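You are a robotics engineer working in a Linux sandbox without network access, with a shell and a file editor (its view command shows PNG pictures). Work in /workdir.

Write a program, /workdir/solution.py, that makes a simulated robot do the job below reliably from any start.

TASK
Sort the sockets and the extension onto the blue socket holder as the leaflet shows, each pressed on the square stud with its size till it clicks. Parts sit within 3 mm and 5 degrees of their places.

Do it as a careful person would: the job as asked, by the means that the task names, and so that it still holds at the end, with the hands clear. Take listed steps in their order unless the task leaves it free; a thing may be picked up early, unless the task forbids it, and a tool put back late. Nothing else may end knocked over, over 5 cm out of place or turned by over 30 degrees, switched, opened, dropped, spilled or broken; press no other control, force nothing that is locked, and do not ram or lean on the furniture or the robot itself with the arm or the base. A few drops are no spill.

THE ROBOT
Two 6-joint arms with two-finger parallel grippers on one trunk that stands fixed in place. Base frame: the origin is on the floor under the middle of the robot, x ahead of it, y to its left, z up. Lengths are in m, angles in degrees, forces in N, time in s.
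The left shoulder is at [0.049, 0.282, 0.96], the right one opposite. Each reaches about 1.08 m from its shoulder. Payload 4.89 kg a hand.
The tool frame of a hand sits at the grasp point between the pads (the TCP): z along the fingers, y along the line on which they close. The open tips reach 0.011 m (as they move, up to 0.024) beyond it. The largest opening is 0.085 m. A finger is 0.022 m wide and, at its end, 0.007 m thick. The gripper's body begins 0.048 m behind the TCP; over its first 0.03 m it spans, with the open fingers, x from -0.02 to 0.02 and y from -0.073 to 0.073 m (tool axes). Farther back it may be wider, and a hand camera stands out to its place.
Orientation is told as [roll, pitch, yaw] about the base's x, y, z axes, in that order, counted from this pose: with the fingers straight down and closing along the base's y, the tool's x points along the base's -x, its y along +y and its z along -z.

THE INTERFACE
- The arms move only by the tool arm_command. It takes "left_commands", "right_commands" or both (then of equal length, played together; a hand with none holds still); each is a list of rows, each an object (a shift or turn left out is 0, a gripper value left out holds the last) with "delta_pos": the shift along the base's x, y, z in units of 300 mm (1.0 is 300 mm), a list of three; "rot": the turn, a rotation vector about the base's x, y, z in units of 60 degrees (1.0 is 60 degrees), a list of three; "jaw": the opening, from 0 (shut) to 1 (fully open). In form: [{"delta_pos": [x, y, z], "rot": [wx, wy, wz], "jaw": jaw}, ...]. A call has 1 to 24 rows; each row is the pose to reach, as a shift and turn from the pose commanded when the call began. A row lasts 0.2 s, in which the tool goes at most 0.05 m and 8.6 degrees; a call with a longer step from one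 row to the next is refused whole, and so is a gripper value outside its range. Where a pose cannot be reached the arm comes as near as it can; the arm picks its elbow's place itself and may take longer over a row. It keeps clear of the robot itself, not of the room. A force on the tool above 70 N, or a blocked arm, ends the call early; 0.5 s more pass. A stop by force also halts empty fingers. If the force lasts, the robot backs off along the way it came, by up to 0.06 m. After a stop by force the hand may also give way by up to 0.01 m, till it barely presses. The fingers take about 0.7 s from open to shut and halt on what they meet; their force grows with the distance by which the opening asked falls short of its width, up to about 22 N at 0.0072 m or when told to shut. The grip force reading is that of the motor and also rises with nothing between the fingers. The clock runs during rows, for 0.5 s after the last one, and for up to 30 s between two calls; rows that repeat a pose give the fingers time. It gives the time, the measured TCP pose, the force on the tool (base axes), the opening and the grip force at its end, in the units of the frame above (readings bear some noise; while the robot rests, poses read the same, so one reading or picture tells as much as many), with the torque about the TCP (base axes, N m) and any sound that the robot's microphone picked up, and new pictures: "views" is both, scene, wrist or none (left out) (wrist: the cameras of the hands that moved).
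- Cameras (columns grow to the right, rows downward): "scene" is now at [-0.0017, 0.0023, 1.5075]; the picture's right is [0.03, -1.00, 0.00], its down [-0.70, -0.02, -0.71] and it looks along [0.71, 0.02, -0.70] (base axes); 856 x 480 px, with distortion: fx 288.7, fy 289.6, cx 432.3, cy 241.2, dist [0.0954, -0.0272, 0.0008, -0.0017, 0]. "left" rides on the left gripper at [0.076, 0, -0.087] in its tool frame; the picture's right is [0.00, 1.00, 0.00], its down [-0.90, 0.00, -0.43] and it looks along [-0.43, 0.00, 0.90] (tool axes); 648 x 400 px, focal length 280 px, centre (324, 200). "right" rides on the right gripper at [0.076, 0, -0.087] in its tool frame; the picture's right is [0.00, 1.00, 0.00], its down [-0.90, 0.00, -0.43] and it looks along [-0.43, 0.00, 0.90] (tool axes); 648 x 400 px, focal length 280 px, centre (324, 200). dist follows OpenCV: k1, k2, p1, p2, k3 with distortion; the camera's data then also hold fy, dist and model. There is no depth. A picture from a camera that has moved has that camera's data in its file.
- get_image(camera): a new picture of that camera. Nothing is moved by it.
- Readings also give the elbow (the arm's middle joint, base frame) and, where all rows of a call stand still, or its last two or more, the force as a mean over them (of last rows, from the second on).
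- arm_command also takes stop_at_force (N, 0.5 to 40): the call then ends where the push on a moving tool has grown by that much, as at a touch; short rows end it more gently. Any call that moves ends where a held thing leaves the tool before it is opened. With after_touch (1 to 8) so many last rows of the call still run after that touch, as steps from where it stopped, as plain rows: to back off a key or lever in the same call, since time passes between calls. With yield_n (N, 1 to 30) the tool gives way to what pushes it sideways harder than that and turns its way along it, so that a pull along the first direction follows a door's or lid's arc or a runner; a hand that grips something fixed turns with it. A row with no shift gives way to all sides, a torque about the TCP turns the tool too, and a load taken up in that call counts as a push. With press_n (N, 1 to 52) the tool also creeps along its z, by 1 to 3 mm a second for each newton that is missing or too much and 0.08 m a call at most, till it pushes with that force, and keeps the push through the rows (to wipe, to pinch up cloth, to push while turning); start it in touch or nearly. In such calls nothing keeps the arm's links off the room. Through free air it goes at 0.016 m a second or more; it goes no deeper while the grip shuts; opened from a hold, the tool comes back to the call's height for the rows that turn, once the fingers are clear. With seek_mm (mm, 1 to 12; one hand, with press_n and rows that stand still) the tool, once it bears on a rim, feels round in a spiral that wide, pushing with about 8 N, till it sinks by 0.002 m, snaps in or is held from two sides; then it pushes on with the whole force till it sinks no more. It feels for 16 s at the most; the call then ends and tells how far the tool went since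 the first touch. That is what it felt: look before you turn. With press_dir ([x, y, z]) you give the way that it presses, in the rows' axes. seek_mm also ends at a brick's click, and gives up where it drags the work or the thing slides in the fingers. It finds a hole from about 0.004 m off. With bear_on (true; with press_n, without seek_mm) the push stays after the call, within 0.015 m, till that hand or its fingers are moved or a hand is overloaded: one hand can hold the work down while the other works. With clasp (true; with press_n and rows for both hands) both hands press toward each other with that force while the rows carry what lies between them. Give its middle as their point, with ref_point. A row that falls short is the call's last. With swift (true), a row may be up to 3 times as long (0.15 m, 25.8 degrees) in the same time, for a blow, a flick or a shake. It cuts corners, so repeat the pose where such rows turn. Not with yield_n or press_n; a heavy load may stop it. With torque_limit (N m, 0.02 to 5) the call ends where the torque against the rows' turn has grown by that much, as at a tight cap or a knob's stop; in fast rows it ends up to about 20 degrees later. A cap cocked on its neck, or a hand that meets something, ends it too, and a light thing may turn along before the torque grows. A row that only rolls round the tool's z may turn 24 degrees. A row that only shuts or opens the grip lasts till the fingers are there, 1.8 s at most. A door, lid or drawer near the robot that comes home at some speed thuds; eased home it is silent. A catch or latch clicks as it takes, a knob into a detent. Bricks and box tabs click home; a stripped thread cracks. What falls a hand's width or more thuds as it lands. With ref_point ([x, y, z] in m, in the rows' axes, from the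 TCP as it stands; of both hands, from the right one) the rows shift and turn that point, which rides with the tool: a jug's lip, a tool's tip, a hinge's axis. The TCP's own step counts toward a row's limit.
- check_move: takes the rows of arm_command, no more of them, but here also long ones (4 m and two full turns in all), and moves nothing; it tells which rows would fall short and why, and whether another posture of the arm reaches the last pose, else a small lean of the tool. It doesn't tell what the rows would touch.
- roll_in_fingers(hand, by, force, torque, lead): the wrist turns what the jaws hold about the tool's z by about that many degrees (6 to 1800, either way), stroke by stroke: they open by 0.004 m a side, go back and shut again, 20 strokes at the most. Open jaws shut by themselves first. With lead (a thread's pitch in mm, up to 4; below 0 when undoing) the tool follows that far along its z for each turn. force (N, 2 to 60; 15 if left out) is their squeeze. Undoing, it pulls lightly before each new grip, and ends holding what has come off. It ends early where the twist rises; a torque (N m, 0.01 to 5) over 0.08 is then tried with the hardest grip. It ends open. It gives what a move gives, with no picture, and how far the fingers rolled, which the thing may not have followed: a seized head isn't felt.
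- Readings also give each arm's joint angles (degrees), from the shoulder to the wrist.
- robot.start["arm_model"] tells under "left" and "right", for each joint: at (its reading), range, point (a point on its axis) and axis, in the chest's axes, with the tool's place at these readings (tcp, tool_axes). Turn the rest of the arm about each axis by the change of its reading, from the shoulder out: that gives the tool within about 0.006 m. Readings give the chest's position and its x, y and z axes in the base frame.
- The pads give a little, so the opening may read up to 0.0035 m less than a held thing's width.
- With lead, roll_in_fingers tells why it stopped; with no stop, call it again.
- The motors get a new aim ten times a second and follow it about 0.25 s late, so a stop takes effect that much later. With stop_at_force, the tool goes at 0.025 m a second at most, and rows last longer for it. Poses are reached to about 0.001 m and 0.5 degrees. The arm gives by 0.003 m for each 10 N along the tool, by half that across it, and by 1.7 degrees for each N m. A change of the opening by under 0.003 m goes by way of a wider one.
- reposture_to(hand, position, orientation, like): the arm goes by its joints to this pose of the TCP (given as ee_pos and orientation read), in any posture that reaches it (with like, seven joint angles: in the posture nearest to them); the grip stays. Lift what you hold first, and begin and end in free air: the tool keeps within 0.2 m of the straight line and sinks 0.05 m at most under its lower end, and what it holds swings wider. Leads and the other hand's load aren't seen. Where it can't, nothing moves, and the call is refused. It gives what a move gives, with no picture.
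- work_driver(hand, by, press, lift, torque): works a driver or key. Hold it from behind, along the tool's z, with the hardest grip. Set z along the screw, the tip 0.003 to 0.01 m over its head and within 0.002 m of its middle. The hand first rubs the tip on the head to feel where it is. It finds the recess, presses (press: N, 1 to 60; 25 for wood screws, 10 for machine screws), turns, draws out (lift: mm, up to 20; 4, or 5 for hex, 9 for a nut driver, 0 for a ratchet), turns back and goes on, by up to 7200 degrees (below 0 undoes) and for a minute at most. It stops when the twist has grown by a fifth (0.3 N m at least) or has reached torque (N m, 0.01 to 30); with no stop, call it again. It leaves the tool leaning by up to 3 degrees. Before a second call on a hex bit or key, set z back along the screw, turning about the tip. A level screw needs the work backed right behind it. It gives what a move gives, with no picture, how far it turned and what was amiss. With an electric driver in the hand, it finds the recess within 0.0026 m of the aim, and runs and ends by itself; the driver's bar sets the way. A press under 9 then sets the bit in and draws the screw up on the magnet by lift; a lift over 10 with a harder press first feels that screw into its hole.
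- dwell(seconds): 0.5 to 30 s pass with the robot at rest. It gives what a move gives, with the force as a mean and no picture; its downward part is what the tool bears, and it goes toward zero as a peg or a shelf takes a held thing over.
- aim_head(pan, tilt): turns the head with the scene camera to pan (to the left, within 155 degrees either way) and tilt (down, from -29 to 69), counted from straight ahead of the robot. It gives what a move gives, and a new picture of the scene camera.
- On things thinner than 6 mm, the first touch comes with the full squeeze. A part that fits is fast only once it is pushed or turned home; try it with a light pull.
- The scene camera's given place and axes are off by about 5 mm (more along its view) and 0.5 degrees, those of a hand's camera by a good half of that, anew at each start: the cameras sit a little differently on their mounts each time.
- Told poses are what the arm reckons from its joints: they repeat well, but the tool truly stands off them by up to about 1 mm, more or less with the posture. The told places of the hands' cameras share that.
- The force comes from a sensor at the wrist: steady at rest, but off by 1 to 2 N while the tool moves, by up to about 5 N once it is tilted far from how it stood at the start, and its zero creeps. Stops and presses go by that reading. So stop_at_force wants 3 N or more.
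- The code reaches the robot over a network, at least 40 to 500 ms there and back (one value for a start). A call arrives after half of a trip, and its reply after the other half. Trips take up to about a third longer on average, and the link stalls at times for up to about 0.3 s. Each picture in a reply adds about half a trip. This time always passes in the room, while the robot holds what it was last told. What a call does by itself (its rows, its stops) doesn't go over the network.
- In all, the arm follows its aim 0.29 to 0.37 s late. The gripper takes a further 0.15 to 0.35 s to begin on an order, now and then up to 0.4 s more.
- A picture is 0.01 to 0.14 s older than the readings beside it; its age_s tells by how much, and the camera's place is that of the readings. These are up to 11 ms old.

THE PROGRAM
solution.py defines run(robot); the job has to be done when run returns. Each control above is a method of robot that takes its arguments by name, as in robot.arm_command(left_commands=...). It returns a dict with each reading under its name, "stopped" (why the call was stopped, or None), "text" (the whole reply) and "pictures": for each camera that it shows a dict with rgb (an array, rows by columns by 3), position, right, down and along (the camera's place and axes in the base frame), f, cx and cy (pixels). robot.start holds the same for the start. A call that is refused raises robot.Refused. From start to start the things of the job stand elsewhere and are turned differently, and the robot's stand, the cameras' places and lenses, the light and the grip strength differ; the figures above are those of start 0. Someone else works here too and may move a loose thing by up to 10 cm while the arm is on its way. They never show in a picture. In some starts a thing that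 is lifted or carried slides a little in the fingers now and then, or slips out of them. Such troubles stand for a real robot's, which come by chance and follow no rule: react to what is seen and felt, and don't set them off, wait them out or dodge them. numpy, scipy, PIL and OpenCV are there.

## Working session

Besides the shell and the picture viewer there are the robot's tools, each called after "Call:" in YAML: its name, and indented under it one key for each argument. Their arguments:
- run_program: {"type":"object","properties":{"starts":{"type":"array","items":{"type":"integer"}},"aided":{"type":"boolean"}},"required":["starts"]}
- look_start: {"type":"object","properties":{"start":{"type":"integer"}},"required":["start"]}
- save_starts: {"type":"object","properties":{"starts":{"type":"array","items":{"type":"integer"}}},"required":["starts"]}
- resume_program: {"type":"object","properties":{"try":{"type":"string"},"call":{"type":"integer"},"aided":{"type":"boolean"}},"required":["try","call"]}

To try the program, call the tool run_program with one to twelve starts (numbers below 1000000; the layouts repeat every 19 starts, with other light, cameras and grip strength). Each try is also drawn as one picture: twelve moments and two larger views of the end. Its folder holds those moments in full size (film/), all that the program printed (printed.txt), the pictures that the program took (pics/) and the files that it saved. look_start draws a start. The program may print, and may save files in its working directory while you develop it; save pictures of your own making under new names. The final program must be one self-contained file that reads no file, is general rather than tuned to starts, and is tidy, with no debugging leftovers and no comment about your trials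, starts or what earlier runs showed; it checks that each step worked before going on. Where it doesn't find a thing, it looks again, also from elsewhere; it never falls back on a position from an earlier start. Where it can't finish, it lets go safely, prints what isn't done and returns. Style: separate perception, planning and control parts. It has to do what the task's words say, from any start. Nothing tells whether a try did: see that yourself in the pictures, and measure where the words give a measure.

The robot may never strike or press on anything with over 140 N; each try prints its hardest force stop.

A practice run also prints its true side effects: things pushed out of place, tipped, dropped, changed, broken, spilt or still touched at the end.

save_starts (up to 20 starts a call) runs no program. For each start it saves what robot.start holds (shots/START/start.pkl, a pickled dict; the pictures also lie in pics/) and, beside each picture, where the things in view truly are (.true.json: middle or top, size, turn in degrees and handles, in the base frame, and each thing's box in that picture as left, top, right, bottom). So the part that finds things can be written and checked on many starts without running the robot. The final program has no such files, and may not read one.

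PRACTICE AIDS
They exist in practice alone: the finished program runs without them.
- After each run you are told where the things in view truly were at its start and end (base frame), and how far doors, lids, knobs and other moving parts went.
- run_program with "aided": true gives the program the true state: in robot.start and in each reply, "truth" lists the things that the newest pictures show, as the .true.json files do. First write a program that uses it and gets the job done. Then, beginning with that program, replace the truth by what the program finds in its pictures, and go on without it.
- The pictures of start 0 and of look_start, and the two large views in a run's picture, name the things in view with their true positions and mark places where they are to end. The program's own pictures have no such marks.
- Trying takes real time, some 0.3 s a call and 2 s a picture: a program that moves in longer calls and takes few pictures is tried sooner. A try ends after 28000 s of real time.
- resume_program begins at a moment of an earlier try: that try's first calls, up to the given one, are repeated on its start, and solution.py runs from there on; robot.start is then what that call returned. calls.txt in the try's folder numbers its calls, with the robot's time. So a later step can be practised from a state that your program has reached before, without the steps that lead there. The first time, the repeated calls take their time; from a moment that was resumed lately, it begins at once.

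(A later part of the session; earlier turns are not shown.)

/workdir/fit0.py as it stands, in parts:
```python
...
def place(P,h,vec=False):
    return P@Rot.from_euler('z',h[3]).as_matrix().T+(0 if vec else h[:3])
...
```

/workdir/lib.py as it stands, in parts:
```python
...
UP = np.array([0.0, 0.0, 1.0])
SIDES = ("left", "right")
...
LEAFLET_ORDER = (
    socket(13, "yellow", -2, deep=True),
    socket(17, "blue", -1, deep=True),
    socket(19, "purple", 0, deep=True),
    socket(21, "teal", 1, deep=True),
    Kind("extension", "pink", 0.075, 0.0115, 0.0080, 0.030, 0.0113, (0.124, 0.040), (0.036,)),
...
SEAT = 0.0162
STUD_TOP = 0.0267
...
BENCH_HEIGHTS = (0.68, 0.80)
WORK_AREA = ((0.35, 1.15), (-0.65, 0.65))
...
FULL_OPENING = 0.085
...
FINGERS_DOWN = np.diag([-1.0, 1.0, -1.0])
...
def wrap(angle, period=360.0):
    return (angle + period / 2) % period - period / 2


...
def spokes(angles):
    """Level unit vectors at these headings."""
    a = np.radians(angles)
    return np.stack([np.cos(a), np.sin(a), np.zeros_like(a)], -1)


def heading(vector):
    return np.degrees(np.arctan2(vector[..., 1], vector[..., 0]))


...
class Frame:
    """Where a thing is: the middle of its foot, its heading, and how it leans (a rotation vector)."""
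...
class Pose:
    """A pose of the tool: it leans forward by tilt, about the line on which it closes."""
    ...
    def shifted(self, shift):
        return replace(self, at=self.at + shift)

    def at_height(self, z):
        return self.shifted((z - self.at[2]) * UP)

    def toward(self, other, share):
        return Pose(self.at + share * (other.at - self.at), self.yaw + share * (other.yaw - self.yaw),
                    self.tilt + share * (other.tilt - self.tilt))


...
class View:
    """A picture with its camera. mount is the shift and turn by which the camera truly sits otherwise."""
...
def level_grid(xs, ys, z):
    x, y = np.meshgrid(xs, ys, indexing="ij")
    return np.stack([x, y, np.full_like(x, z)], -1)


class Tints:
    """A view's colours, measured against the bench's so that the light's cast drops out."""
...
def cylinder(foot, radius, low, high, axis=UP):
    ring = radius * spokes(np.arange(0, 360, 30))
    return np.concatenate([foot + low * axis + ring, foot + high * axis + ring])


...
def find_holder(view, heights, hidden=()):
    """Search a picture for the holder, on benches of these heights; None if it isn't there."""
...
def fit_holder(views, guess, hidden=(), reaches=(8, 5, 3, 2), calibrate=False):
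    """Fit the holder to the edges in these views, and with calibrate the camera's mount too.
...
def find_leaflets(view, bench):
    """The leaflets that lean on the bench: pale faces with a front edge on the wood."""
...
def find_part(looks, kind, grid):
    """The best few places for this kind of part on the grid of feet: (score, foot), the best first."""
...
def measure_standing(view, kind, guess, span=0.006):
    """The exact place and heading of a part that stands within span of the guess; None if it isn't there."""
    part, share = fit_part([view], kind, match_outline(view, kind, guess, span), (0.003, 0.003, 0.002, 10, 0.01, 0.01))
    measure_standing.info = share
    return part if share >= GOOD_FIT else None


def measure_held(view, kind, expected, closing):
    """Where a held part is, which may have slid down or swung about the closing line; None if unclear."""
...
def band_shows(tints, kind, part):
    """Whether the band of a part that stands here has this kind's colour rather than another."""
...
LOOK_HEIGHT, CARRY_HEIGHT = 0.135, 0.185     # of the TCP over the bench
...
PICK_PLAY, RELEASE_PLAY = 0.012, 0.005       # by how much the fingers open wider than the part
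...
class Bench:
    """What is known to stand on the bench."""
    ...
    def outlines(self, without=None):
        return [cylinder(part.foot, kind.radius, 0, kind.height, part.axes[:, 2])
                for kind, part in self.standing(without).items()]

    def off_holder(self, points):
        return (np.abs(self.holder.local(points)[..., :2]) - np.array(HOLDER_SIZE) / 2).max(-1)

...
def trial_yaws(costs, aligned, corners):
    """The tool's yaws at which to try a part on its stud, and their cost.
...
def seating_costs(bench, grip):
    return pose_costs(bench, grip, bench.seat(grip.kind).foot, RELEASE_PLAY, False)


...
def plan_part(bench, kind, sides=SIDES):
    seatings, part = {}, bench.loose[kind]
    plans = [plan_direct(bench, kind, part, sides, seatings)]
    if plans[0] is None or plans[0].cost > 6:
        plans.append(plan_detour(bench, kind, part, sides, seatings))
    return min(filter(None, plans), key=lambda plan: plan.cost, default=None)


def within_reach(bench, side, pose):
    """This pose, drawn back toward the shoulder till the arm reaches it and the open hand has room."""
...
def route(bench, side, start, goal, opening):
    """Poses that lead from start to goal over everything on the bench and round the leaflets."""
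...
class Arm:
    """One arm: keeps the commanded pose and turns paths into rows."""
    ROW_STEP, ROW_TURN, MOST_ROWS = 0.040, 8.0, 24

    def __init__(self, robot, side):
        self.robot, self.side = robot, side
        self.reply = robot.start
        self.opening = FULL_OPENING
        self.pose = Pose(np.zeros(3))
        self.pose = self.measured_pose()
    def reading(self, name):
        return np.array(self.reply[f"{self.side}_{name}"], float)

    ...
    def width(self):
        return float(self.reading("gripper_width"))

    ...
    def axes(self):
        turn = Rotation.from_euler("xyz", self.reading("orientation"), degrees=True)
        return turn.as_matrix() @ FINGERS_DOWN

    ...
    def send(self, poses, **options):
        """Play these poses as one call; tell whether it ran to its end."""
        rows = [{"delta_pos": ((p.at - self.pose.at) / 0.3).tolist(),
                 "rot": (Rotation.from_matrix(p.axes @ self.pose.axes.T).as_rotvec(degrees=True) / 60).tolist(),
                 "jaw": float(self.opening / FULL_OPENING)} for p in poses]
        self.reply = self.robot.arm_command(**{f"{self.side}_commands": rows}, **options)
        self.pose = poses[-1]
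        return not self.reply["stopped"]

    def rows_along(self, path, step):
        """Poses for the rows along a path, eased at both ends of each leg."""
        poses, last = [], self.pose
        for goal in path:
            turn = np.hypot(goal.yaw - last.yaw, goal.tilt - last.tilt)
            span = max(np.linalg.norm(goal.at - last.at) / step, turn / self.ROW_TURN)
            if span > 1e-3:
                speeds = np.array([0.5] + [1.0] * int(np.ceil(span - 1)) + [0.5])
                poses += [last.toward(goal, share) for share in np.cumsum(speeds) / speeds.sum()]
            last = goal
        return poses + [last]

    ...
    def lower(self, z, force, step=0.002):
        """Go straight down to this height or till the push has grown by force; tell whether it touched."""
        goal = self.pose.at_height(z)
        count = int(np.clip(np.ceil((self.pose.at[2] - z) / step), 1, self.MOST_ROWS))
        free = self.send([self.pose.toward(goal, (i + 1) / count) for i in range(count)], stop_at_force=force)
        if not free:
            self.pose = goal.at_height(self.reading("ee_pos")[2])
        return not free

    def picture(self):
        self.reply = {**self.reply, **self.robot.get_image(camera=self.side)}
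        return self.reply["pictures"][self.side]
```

```bash
cd /workdir && cat > src/50_arm.py <<'EOF'


# ======================================================================================
# Control
# ======================================================================================

class Trouble(Exception):
    """A step didn't work out."""


class Arm:
    """One arm: keeps the commanded pose and turns paths into rows."""
    ROW_STEP, ROW_TURN, MOST_ROWS = 0.040, 8.0, 24

    def __init__(self, robot, side):
        self.robot, self.side = robot, side
        self.reply = robot.start
        self.opening = FULL_OPENING
        self.mount = np.zeros(6)
        self.pose = Pose(np.zeros(3))
        self.pose = self.measured_pose()

    def reading(self, name):
        return np.array(self.reply[f"{self.side}_{name}"], float)

    @property
    def width(self):
        return float(self.reading("gripper_width"))

    @property
    def axes(self):
        turn = Rotation.from_euler("xyz", self.reading("orientation"), degrees=True)
        return turn.as_matrix() @ FINGERS_DOWN

    @property
    def heard(self):
        return str(self.reply.get("heard") or "")

    def measured_pose(self):
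        axes = self.axes
        yaw = self.pose.yaw + wrap(heading(axes[:, 1]) - 90 - self.pose.yaw)
        return Pose(self.reading("ee_pos"), yaw, np.degrees(np.arctan2(axes[:, 2] @ spokes(yaw), -axes[2, 2])))

    def point(self, in_tool):
        """Where a point that rides with the tool is now."""
        return self.reading("ee_pos") + self.axes @ in_tool

    def look(self):
        self.reply = {**self.reply, **self.robot.get_image(camera=self.side)}
        return View(self.reply["pictures"][self.side], self.mount, self.width)

    def send(self, poses, **options):
        """Play these poses as one call; tell whether it ran to its end."""
        rows = [{"delta_pos": ((p.at - self.pose.at) / 0.3).tolist(),
                 "rot": (Rotation.from_matrix(p.axes @ self.pose.axes.T).as_rotvec(degrees=True) / 60).tolist(),
                 "jaw": float(self.opening / FULL_OPENING)} for p in poses]
        self.reply = self.robot.arm_command(**{f"{self.side}_commands": rows}, **options)
        self.pose = poses[-1]
        return not self.reply["stopped"]

    def rows_along(self, path, step):
        """Poses for the rows along a path, eased at both ends of each leg."""
        poses, last = [], self.pose
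        for goal in path:
            turn = np.hypot(goal.yaw - last.yaw, goal.tilt - last.tilt)
            span = max(np.linalg.norm(goal.at - last.at) / step, turn / self.ROW_TURN)
            if span > 1e-3:
                speeds = np.array([0.5] + [1.0] * int(np.ceil(span - 1)) + [0.5])
                poses += [last.toward(goal, share) for share in np.cumsum(speeds) / speeds.sum()]
            last = goal
        return poses + [last]

    def move(self, *path, step=ROW_STEP):
        """Follow a path through free air."""
        poses = self.rows_along(path, step)
        while poses:
            count = min(len(poses), self.MOST_ROWS)
            while abs(poses[count - 1].yaw - self.pose.yaw) > 160:
                count -= 1
            if not self.send(poses[:count]):
                self.pose = self.measured_pose()
                raise Trouble(f"the {self.side} arm was {self.reply['stopped']}")
            poses = poses[count:]
        real = self.measured_pose()
        miss = np.linalg.norm(real.at - self.pose.at)
        if miss > 0.002 or np.hypot(real.yaw - self.pose.yaw, real.tilt - self.pose.tilt) > 1.2:
            self.pose = real
        if miss > 0.02:
            raise Trouble(f"the {self.side} arm fell short")

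    def set_opening(self, opening):
        self.opening = opening
        self.send([self.pose] * 2)

    def lower(self, z, force, step=0.005):
        """Go straight down to this height or till the push has grown by force; tell whether it touched."""
        while self.pose.at[2] > z + 1e-4:
            count = int(min(np.ceil((self.pose.at[2] - z) / step), self.MOST_ROWS))
            goal = self.pose.at_height(max(z, self.pose.at[2] - count * step))
            if not self.send([self.pose.toward(goal, (i + 1) / count) for i in range(count)], stop_at_force=force):
                self.pose = goal.at_height(self.reading("ee_pos")[2])
                return True
        return False

    def seek(self):
        """Feel round for the hole while bearing down lightly."""
        self.send([self.pose] * 3, press_n=10, seek_mm=3.5, press_dir=[0.0, 0.0, -1.0])
        self.pose = self.measured_pose()

    def settle(self, goal, in_tool):
        """Put a point that rides with the tool exactly where it is in the pose goal.

        The joints have some play, so the tool comes in the same way each time and is corrected by its readings.
        """
        target, aim = goal.at + goal.axes @ in_tool, goal
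        for _ in range(3):
            lead = replace(aim.shifted((0.0, 0.0015, 0.006)), yaw=aim.yaw - 1)
            self.move(lead, aim, step=0.01)
            miss = target - self.point(in_tool)
            if np.hypot(*miss[:2]) < 0.0003:
                break
            aim = self.pose.shifted(miss)
EOF
cat > src/60_job.py <<'EOF'


# ======================================================================================
# The job
# ======================================================================================

class Job:
    ATTEMPTS = 5
    ENTERED = 0.0033         # a foot this far below a stud's top has slipped over it

    def __init__(self, robot):
        self.robot = robot
        self.arms = {side: Arm(robot, side) for side in SIDES}
        self.working = None
        self.bench = None

    # ---- getting about ----------------------------------------------------------------

    @staticmethod
    def parking(arm):
        return Pose(np.array([0.42, 0.52 if arm.side == "left" else -0.52, 1.05]))

    def go(self, arm, goal):
        """Take a hand to a pose over the bench, with the other one out of the way."""
        if self.working not in (None, arm):
            self.park()
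        self.working = arm
        arm.move(*route(self.bench, arm.side, arm.pose, goal, max(arm.opening, arm.width)))

    def park(self):
        if self.working:
            self.go(self.working, self.parking(self.working))
        self.working = None

    def look_from(self, arm, place, height, yaw=0.0, tilt=15.0):
        arm.opening = FULL_OPENING
        pose = Pose(np.array([place[0], place[1], self.bench.height + height]), yaw, tilt)
        self.go(arm, within_reach(self.bench, arm.side, pose))
        return arm.look()

    def nearer_arm(self, place):
        return self.arms["left" if place[1] > 0 else "right"]

    # ---- looking ----------------------------------------------------------------------

    def find_bench(self):
        """Find the holder and the leaflets with the head's camera."""
        self.park()
        for pan, tilt in ((0, 45), (15, 52), (-15, 52), (0, 35)):
            view = View(self.robot.aim_head(pan=pan, tilt=tilt)["pictures"]["scene"])
            holder = find_holder(view, np.arange(*BENCH_HEIGHTS, 0.02))
            if holder:
                self.bench = Bench(holder, find_leaflets(view, holder.foot[2]))
                if self.bench.leaflets:
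                    break
        if self.bench is None:
            raise Trouble("the holder isn't to be seen")
        return view

    def calibrate(self, arm):
        """Find how a hand's camera sits, from views of the holder at several turns of the hand."""
        for _ in range(3):
            views = [self.look_from(arm, self.bench.holder.foot - (0.05, 0, 0), 0.22, tilt=25)]
            guess = find_holder(views[0], self.bench.height + np.arange(-0.03, 0.031, 0.01))
            if guess is None:
                self.find_bench()
                continue
            self.bench.holder = guess
            views += [self.look_from(arm, guess.foot, 0.15, yaw, tilt) for yaw, tilt in ((-55, 0), (0, -8), (55, 0))]
            holder, mount = fit_holder(views, guess, reaches=(10, 8, 5, 3, 2, 2), calibrate=True)
            if holder:
                self.bench.holder, arm.mount = holder, mount
                return
        raise Trouble(f"the {arm.side} hand's camera doesn't make the holder out")

    def survey(self, arm, yaw=0.0):
        """Views of this hand's half of the bench."""
        sign = 1 if arm.side == "left" else -1
        stops = ((0.05, 0.11), (-0.10, 0.11), (-0.26, 0.11), (-0.26, 0.33), (-0.10, 0.33), (0.05, 0.33))
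        views = [self.look_from(arm, self.bench.holder.foot + (dx, sign * dy, 0), 0.19, yaw) for dx, dy in stops]
        return [Tints(view, self.bench.height) for view in views]

    def note_parts(self, looks, kinds):
        """Put on the map those of these kinds that the views show; gives the others."""
        bench = self.bench
        grid = level_grid(*[np.arange(low, high, 0.003) for low, high in WORK_AREA], bench.height).reshape(-1, 3)
        grid = grid[bench.off_holder(grid) > 0.005]
        places = [(score, kind, foot) for kind in kinds for score, foot in find_part(looks, kind, grid)]
        missing = list(kinds)
        for kind in kinds:
            bench.loose.pop(kind, None)
        for score, kind, foot in sorted(places, key=lambda place: -place[0]):
            free = all(np.linalg.norm(foot - part.foot) > 0.018 for part in bench.loose.values())
            if kind in missing and free and score > 0.33:
                bench.loose[kind] = Frame(foot)
                bench.known_wood.append(foot)
                missing.remove(kind)
        return missing

    def search(self, kind, near):
        """Look for a part round the place where it was, then all over the bench."""
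        looks = []
        if near is not None:
            for shift, yaw in (((-0.06, 0, 0), 0), ((0, 0.07, 0), -35), ((0, -0.07, 0), 35), ((-0.16, 0, 0), 0)):
                looks.append(Tints(self.look_from(self.nearer_arm(near), near + shift, 0.19, yaw), self.bench.height))
            if not self.note_parts(looks, [kind]):
                return
        for yaw in (0, 45, -45):
            for arm in self.arms.values():
                looks += self.survey(arm, yaw)
            if not self.note_parts(looks, [kind]):
                return
        raise Trouble("it isn't to be seen standing on the bench")

    def track_holder(self, view, held=()):
        """Bring the holder's place up to date from a hand's view; tell whether that worked."""
        bench = self.bench
        holder, _ = fit_holder([view], bench.holder, [*held, *bench.outlines()])
        if holder is None:
            guess = find_holder(view, [bench.height], held)
            if guess:
                holder, _ = fit_holder([view], guess, [*held, *replace(bench, holder=guess).outlines()], (10, 8, 5, 3, 2))
        if holder:
            bench.holder = holder
        return holder is not None

    def watch_grip(self, arm, view, grip):
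        """The grip as this view shows it now."""
        if arm.width < grip.width - 0.005:
            raise Trouble("it slipped out of the fingers")
        tool = arm.measured_pose()
        closing = spokes(tool.yaw + 90)
        expected = Frame(arm.point(grip.foot), tool.yaw - grip.twist, (grip.tilt - tool.tilt) * closing)
        part = measure_held(view, grip.kind, expected, closing)
        if part is None:
            return grip
        return replace(grip, foot=(part.foot - tool.at) @ arm.axes, tilt=tool.tilt + part.lean @ closing,
                       twist=grip.twist + wrap(expected.yaw - part.yaw, 360 / grip.kind.corners))

    # ---- one part ---------------------------------------------------------------------

    def hover(self, kind):
        """Go over a loose part and measure it; gives the plan for it."""
        bench = self.bench
        if kind not in bench.loose:
            self.search(kind, None)
        for turn in (0, 0, 40, -40):
            plan = plan_part(bench, kind)
            if plan is None:
                raise Trouble("no hand gets at it")
            arm, guess = self.arms[plan.side], bench.loose[kind]
            arm.opening = plan.grip.width + 0.03
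            pose = plan.grip.pose(guess.foot, np.clip(plan.yaw, -60, 60) + turn).at_height(bench.height + LOOK_HEIGHT)
            self.go(arm, within_reach(bench, arm.side, pose))
            view = arm.look()
            part = measure_standing(view, kind, guess)
            if part and band_shows(Tints(view, bench.height), kind, part):
                bench.loose[kind] = part
                plan = plan_part(bench, kind, [arm.side])
                if plan:
                    return plan
            else:
                self.search(kind, guess.foot)
        raise Trouble("it can't be made out from close by")

    def pick(self, arm, plan):
        """Take a part from the bench; gives the grip as it came out."""
        kind, part = plan.grip.kind, self.bench.loose[plan.grip.kind]
        goal = plan.grip.pose(part.foot, plan.yaw)
        arm.opening = plan.grip.width + PICK_PLAY
        above = goal.at_height(self.bench.height + LOOK_HEIGHT)
        arm.move(above)
        arm.settle(above, plan.grip.foot)
        if arm.lower(goal.at[2], force=6):
            raise Trouble("the fingers met something on their way down")
        part = measure_standing(arm.look(), kind, part, 0.004)
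        if part is None:
            raise Trouble("it isn't between the fingers")
        arm.set_opening(0.0)
        if abs(arm.width - plan.grip.width) > 0.003:
            arm.set_opening(plan.grip.width + PICK_PLAY)
            raise Trouble("the fingers didn't close on it")
        tool = arm.measured_pose()
        foot = (part.foot - tool.at) @ arm.axes * (1, 0, 1)
        return self.watch_grip(arm, arm.look(), replace(plan.grip, foot=foot, tilt=tool.tilt, twist=tool.yaw - part.yaw))

    def lift(self, arm):
        arm.move(arm.pose.at_height(max(arm.pose.at[2], self.bench.height + CARRY_HEIGHT)), step=0.025)

    def release(self, arm, grip, play):
        arm.set_opening(grip.width + play)
        self.lift(arm)

    def put_down(self, arm, grip, spot, yaw):
        """Stand a held part on the bench."""
        self.go(arm, grip.pose(spot, yaw).at_height(self.bench.height + CARRY_HEIGHT))
        grip = self.watch_grip(arm, arm.look(), grip)
        goal = grip.pose(spot, yaw)
        arm.move(goal.at_height(arm.pose.at[2]))
        if not arm.lower(goal.at[2] + 0.006, force=6):
            arm.lower(goal.at[2] - 0.006, force=4, step=0.001)
        self.bench.loose[grip.kind] = Frame(arm.point(grip.foot), arm.pose.yaw - grip.twist)
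        self.release(arm, grip, PICK_PLAY)

    def held_outline(self, arm, grip):
        return [cylinder(arm.point(grip.foot), grip.kind.radius + 0.002, 0, grip.kind.height)]

    def over_stud(self, grip, yaw, gap):
        return grip.pose(self.bench.seat(grip.kind).foot + (STUD_TOP - SEAT + gap) * UP, yaw)

    def bring(self, arm, grip):
        """Carry a part over its stud, wherever the holder is by now; gives the grip and the yaws to try."""
        bench = self.bench
        for back in (0, 0, 0.08, 0.16, 0):
            yaws, cost = trial_yaws(seating_costs(bench, grip)[arm.side], grip.twist + bench.holder.yaw, grip.kind.corners)
            if cost > 100:
                break
            before = bench.seat(grip.kind).foot
            self.go(arm, self.over_stud(grip, yaws[len(yaws) // 2], 0).at_height(bench.height + CARRY_HEIGHT).shifted((-back, 0, 0)))
            view = arm.look()
            grip = self.watch_grip(arm, view, grip)
            if self.track_holder(view, self.held_outline(arm, grip)):
                if np.linalg.norm(bench.seat(grip.kind).foot - before) < 0.008:
                    return grip, yaws
        return grip, []

    def try_on(self, arm, grip, yaw, seek):
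        """Lower a part on its stud at about this yaw; gives the grip and how deep the foot went."""
        bench = self.bench

        def aligned():
            return yaw + wrap(grip.twist + bench.holder.yaw - yaw, 30 if grip.kind.corners == 6 else 90)

        start = self.over_stud(grip, aligned(), 0.009)
        arm.move(start.at_height(arm.pose.at[2]))
        if arm.lower(start.at[2], force=6):
            raise Trouble("the hand met something over the holder")
        view = arm.look()
        grip = self.watch_grip(arm, view, grip)
        holder, _ = fit_holder([view], bench.holder, [*self.held_outline(arm, grip), *bench.outlines()], (6, 4, 2, 2))
        bench.holder = holder or bench.holder
        arm.settle(self.over_stud(grip, aligned(), 0.003), grip.foot)
        top = bench.height + STUD_TOP
        arm.lower(arm.pose.at[2] - 0.009, force=5, step=0.001)
        if seek and top - arm.point(grip.foot)[2] < self.ENTERED:
            arm.seek()
        return grip, top - arm.point(grip.foot)[2]

    def press_home(self, arm, grip):
        """Push a part that sits on its stud down till it clicks."""
        for force in (22, 32, 40):
            if "snap" in arm.heard or "click" in arm.heard:
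                return
            arm.lower(arm.pose.at[2] + self.bench.height + SEAT - arm.point(grip.foot)[2] - 0.012, force, step=0.0015)

    def seat(self, arm, grip):
        """Put a held part on its stud and let go; gives the grip if the part is still in the hand."""
        grip, yaws = self.bring(arm, grip)
        for seek in (False, True):
            for yaw in yaws[1:2] + yaws[:1] + yaws[2:]:
                grip, depth = self.try_on(arm, grip, yaw, seek)
                if depth > self.ENTERED:
                    self.press_home(arm, grip)
                    self.release(arm, grip, RELEASE_PLAY)
                    return None
                self.lift(arm)
        return grip

    def check_seated(self, arm, kind):
        view = arm.look()
        self.track_holder(view)
        seat = self.bench.seat(kind)
        part = measure_standing(view, kind, seat)
        return part is not None and np.linalg.norm(part.foot - seat.foot) < 0.003

    def handle(self, kind):
        """One go at a part: from the bench to its stud, or to a better spot."""
        plan = self.hover(kind)
        arm, home = self.arms[plan.side], self.bench.loose[kind].foot
        grip = self.pick(arm, plan)
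        del self.bench.loose[kind]
        self.lift(arm)
        if plan.spot is not None:
            self.put_down(arm, grip, plan.spot, plan.spot_yaw)
            return
        grip = self.seat(arm, grip)
        if grip:
            self.put_down(arm, grip, home, plan.yaw)
            raise Trouble("it didn't go on its stud")
        self.bench.seated.append(kind)
        if not self.check_seated(arm, kind):
            print(kind.name, "does not look seated")

    def run(self):
        for arm in self.arms.values():
            arm.move(arm.pose.at_height(max(arm.pose.at[2], 1.05)), self.parking(arm))
        head_view = self.find_bench()
        looks = []
        for arm in self.arms.values():
            self.calibrate(arm)
            self.bench.leaflets = find_leaflets(head_view, self.bench.height) or self.bench.leaflets
            looks += self.survey(arm)
        self.note_parts(looks, LEAFLET_ORDER)
        for kind in LEAFLET_ORDER:
            for _ in range(self.ATTEMPTS):
                try:
                    self.handle(kind)
                except Trouble as trouble:
                    print(f"{kind.name}: {trouble}")
                    self.lift(self.working)
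                if kind in self.bench.seated:
                    break
        self.park()


def run(robot):
    Job(robot).run()
EOF
cat > dev.py <<'EOF'


# ---- development logging (not part of the final program) ----
import pickle as _pickle, time as _time, traceback as _tb
np.set_printoptions(precision=1, suppress=True, linewidth=200)
_LOG=[]; _S={'n':0,'pics':0}
def _p(*a):
    line=' '.join(str(x) for x in a).replace('np.float64','').replace('np.int64','').replace('array','')
    _LOG.append(f"[{_S['n']}] "+line)
_print=print
def print(*a): _p('!!',*a); _print(*a)
class _Robot:
    def __init__(s,r): s._r=r; s.start=r.start; s.Refused=r.Refused; s.truth={}
    def __getattr__(s,name):
        f=getattr(s._r,name)
        def g(**k):
            out=f(**k); _S['n']+=1
            if out.get('heard') and out['heard']!='snap': _p('HEARD',out['heard'])
            if out.get('stopped') and 'as much as was asked' not in out['stopped']: _p('STOP',out['stopped'])
            return out
        return g
def _wrap(obj,name,after):
    f=obj[name] if isinstance(obj,dict) else getattr(obj,name)
    def g(*a,**k):
        r=f(*a,**k); after(r,*a,**k); return r
    if isinstance(obj,dict): obj[name]=g
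    else: setattr(obj,name,g)
_G=globals()
_wrap(_G,'fit_holder',lambda r,v,g,*a,**k:_p('   holder',r[0] and (r[0].foot*1e3,round(r[0].yaw,2)),fit_holder.info[:3],*((r[1][:3]*1e3,np.degrees(r[1][3:])) if k.get('calibrate') else ())))
_wrap(_G,'find_holder',lambda r,*a,**k:_p('   find_holder',r and (r.foot*1e3,r.yaw),getattr(find_holder,'info',0)))
_wrap(_G,'measure_standing',lambda r,v,k,g,*a:_p('   standing',r and ((r.foot-g.foot)*1e3,round(wrap(r.yaw-g.yaw,360/k.corners),1)),round(measure_standing.info,2)))
_wrap(Job,'watch_grip',lambda r,s,arm,v,g:_p('   grip',r.foot*1e3,round(r.tilt,1),round(r.twist,1),'q',round(measure_held.info,2),'w',arm.width,'CHANGED' if np.linalg.norm(r.foot-g.foot)>.0015 else ''))
_wrap(Job,'hover',lambda r,s,k:_p(k.name,'plan',r.side,'tilt',r.grip.tilt,'yaw',r.yaw,'foot',r.grip.foot*1e3,'cost',round(r.cost,1),'spot',r.spot,'at',s.bench.loose[k].foot*1e3))
_wrap(Job,'try_on',lambda r,s,arm,g,yaw,seek:_p('  TRY',round(arm.pose.yaw,1),'seek' if seek else '','depth',round(r[1]*1e3,1),'off',(arm.point(r[0].foot)-s.bench.seat(g.kind).foot)[:2]*1e3))
_wrap(Job,'press_home',lambda r,s,arm,g:_p('  PRESS',arm.heard,(arm.point(g.foot)-s.bench.seat(g.kind).foot)*1e3))
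_wrap(Job,'note_parts',lambda r,s,l,k:_p('  note_parts missing',[x.name for x in r],[(x.name[-9:],s.bench.loose[x].foot[:2]*1e3) for x in k if x in s.bench.loose and len(k)<3]))
_wrap(Arm,'settle',lambda r,s,g,t:_p('   settle',(s.point(t)-g.at-g.axes@t)*1e3))
_run=run
def run(robot):
    t0=_time.time()
    try: _run(_Robot(robot))
    except Exception: _p(_tb.format_exc()); _print(_tb.format_exc()[-600:])
    open('dev.txt','w').write('\n'.join(_LOG)+'\n')
    _print('snaps',sum('PRESS snap' in l for l in _LOG),'tries',sum('TRY' in l for l in _LOG),'seeks',sum('seek depth' in l for l in _LOG),'real',round(_time.time()-t0))
EOF
cat > mk.sh <<'EOF'
#!/bin/sh
cd /workdir && cat src/[0-9]*.py > lib.py && cat lib.py dev.py > solution.py && python -c "import solution"
EOF
chmod +x mk.sh; ./mk.sh
```

```text
(no output)
```

Call:
run_program:
  starts: [23]
  aided: true

```text
start 23: the program ran to its end; ended at 1090 s after 521 calls; force stops 0; side effects: none; picture: runs/013_start23/film.png
truly, at the start (base frame, m): socket holder middle [0.694, 0.046, 0.753], turned -92.0 degrees; banded short socket middle [0.577, -0.269, 0.759], turned 177.0 degrees; banded short socket middle [0.486, 0.122, 0.759], turned -179.0 degrees; banded short socket middle [0.659, -0.24, 0.759], turned -100.0 degrees; banded short socket middle [0.477, 0.04, 0.759], turned 126.0 degrees; banded short socket middle [0.528, -0.23, 0.759], turned 170.0 degrees; banded short socket middle [0.538, 0.081, 0.759], turned 65.0 degrees; banded short socket middle [0.567, -0.156, 0.759], turned -19.0 degrees; banded deep socket middle [0.496, 0.246, 0.778], turned 111.0 degrees; banded deep socket middle [0.561, -0.087, 0.778], turned -9.0 degrees; banded deep socket middle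 [0.574, 0.208, 0.778], turned -12.0 degrees; banded deep socket middle [0.796, -0.215, 0.778], turned -43.0 degrees; banded short extension middle [0.504, 0.378, 0.777], turned -27.0 degrees; maxi fuse middle [0.658, -0.48, 0.765], turned -90.0 degrees; maxi fuse middle [0.612, -0.48, 0.765], turned -90.0 degrees; maxi fuse middle [0.704, -0.48, 0.765], turned -90.0 degrees
truly, at the end (base frame, m): socket holder middle [0.694, 0.047, 0.753], turned -92.0 degrees; banded short socket middle [0.675, 0.18, 0.775], turned 179.0 degrees; banded short socket middle [0.673, 0.136, 0.775], turned 178.0 degrees; banded short socket middle [0.671, 0.092, 0.775], turned -93.0 degrees; banded short socket middle [0.669, 0.048, 0.775], turned 177.0 degrees; banded short socket middle [0.667, 0.004, 0.775], turned 178.0 degrees; banded short socket middle [0.665, -0.04, 0.775], turned -1.0 degrees; banded short socket middle [0.664, -0.084, 0.775], turned -92.0 degrees; banded deep socket middle [0.739, 0.169, 0.794], turned 88.0 degrees; banded deep socket middle [0.737, 0.108, 0.794], turned -93.0 degrees; banded deep socket middle [0.734, 0.046, 0.794], turned -92.0 degrees; banded deep socket middle [0.731, -0.016, 0.794], turned -92.0 degrees; banded short extension middle [0.504, 0.378, 0.777], turned -27.0 degrees; maxi fuse middle [0.566, -0.48, 0.765], turned -90.0 degrees; clear panel lid middle [0.512, -0.68, 0.77], turned -90.0 degrees; maxi fuse middle [0.612, -0.48, 0.765], turned -90.0 degrees
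extension: it isn't between the fingers
extension: it isn't between the fingers
extension: it isn't between the fingers
extension: it isn't between the fingers
extension: it isn't between the fingers
socket 10: it isn't between the fingers
socket 12: it didn't go on its stud
snaps 11 tries 29 seeks 3 real 1555
```

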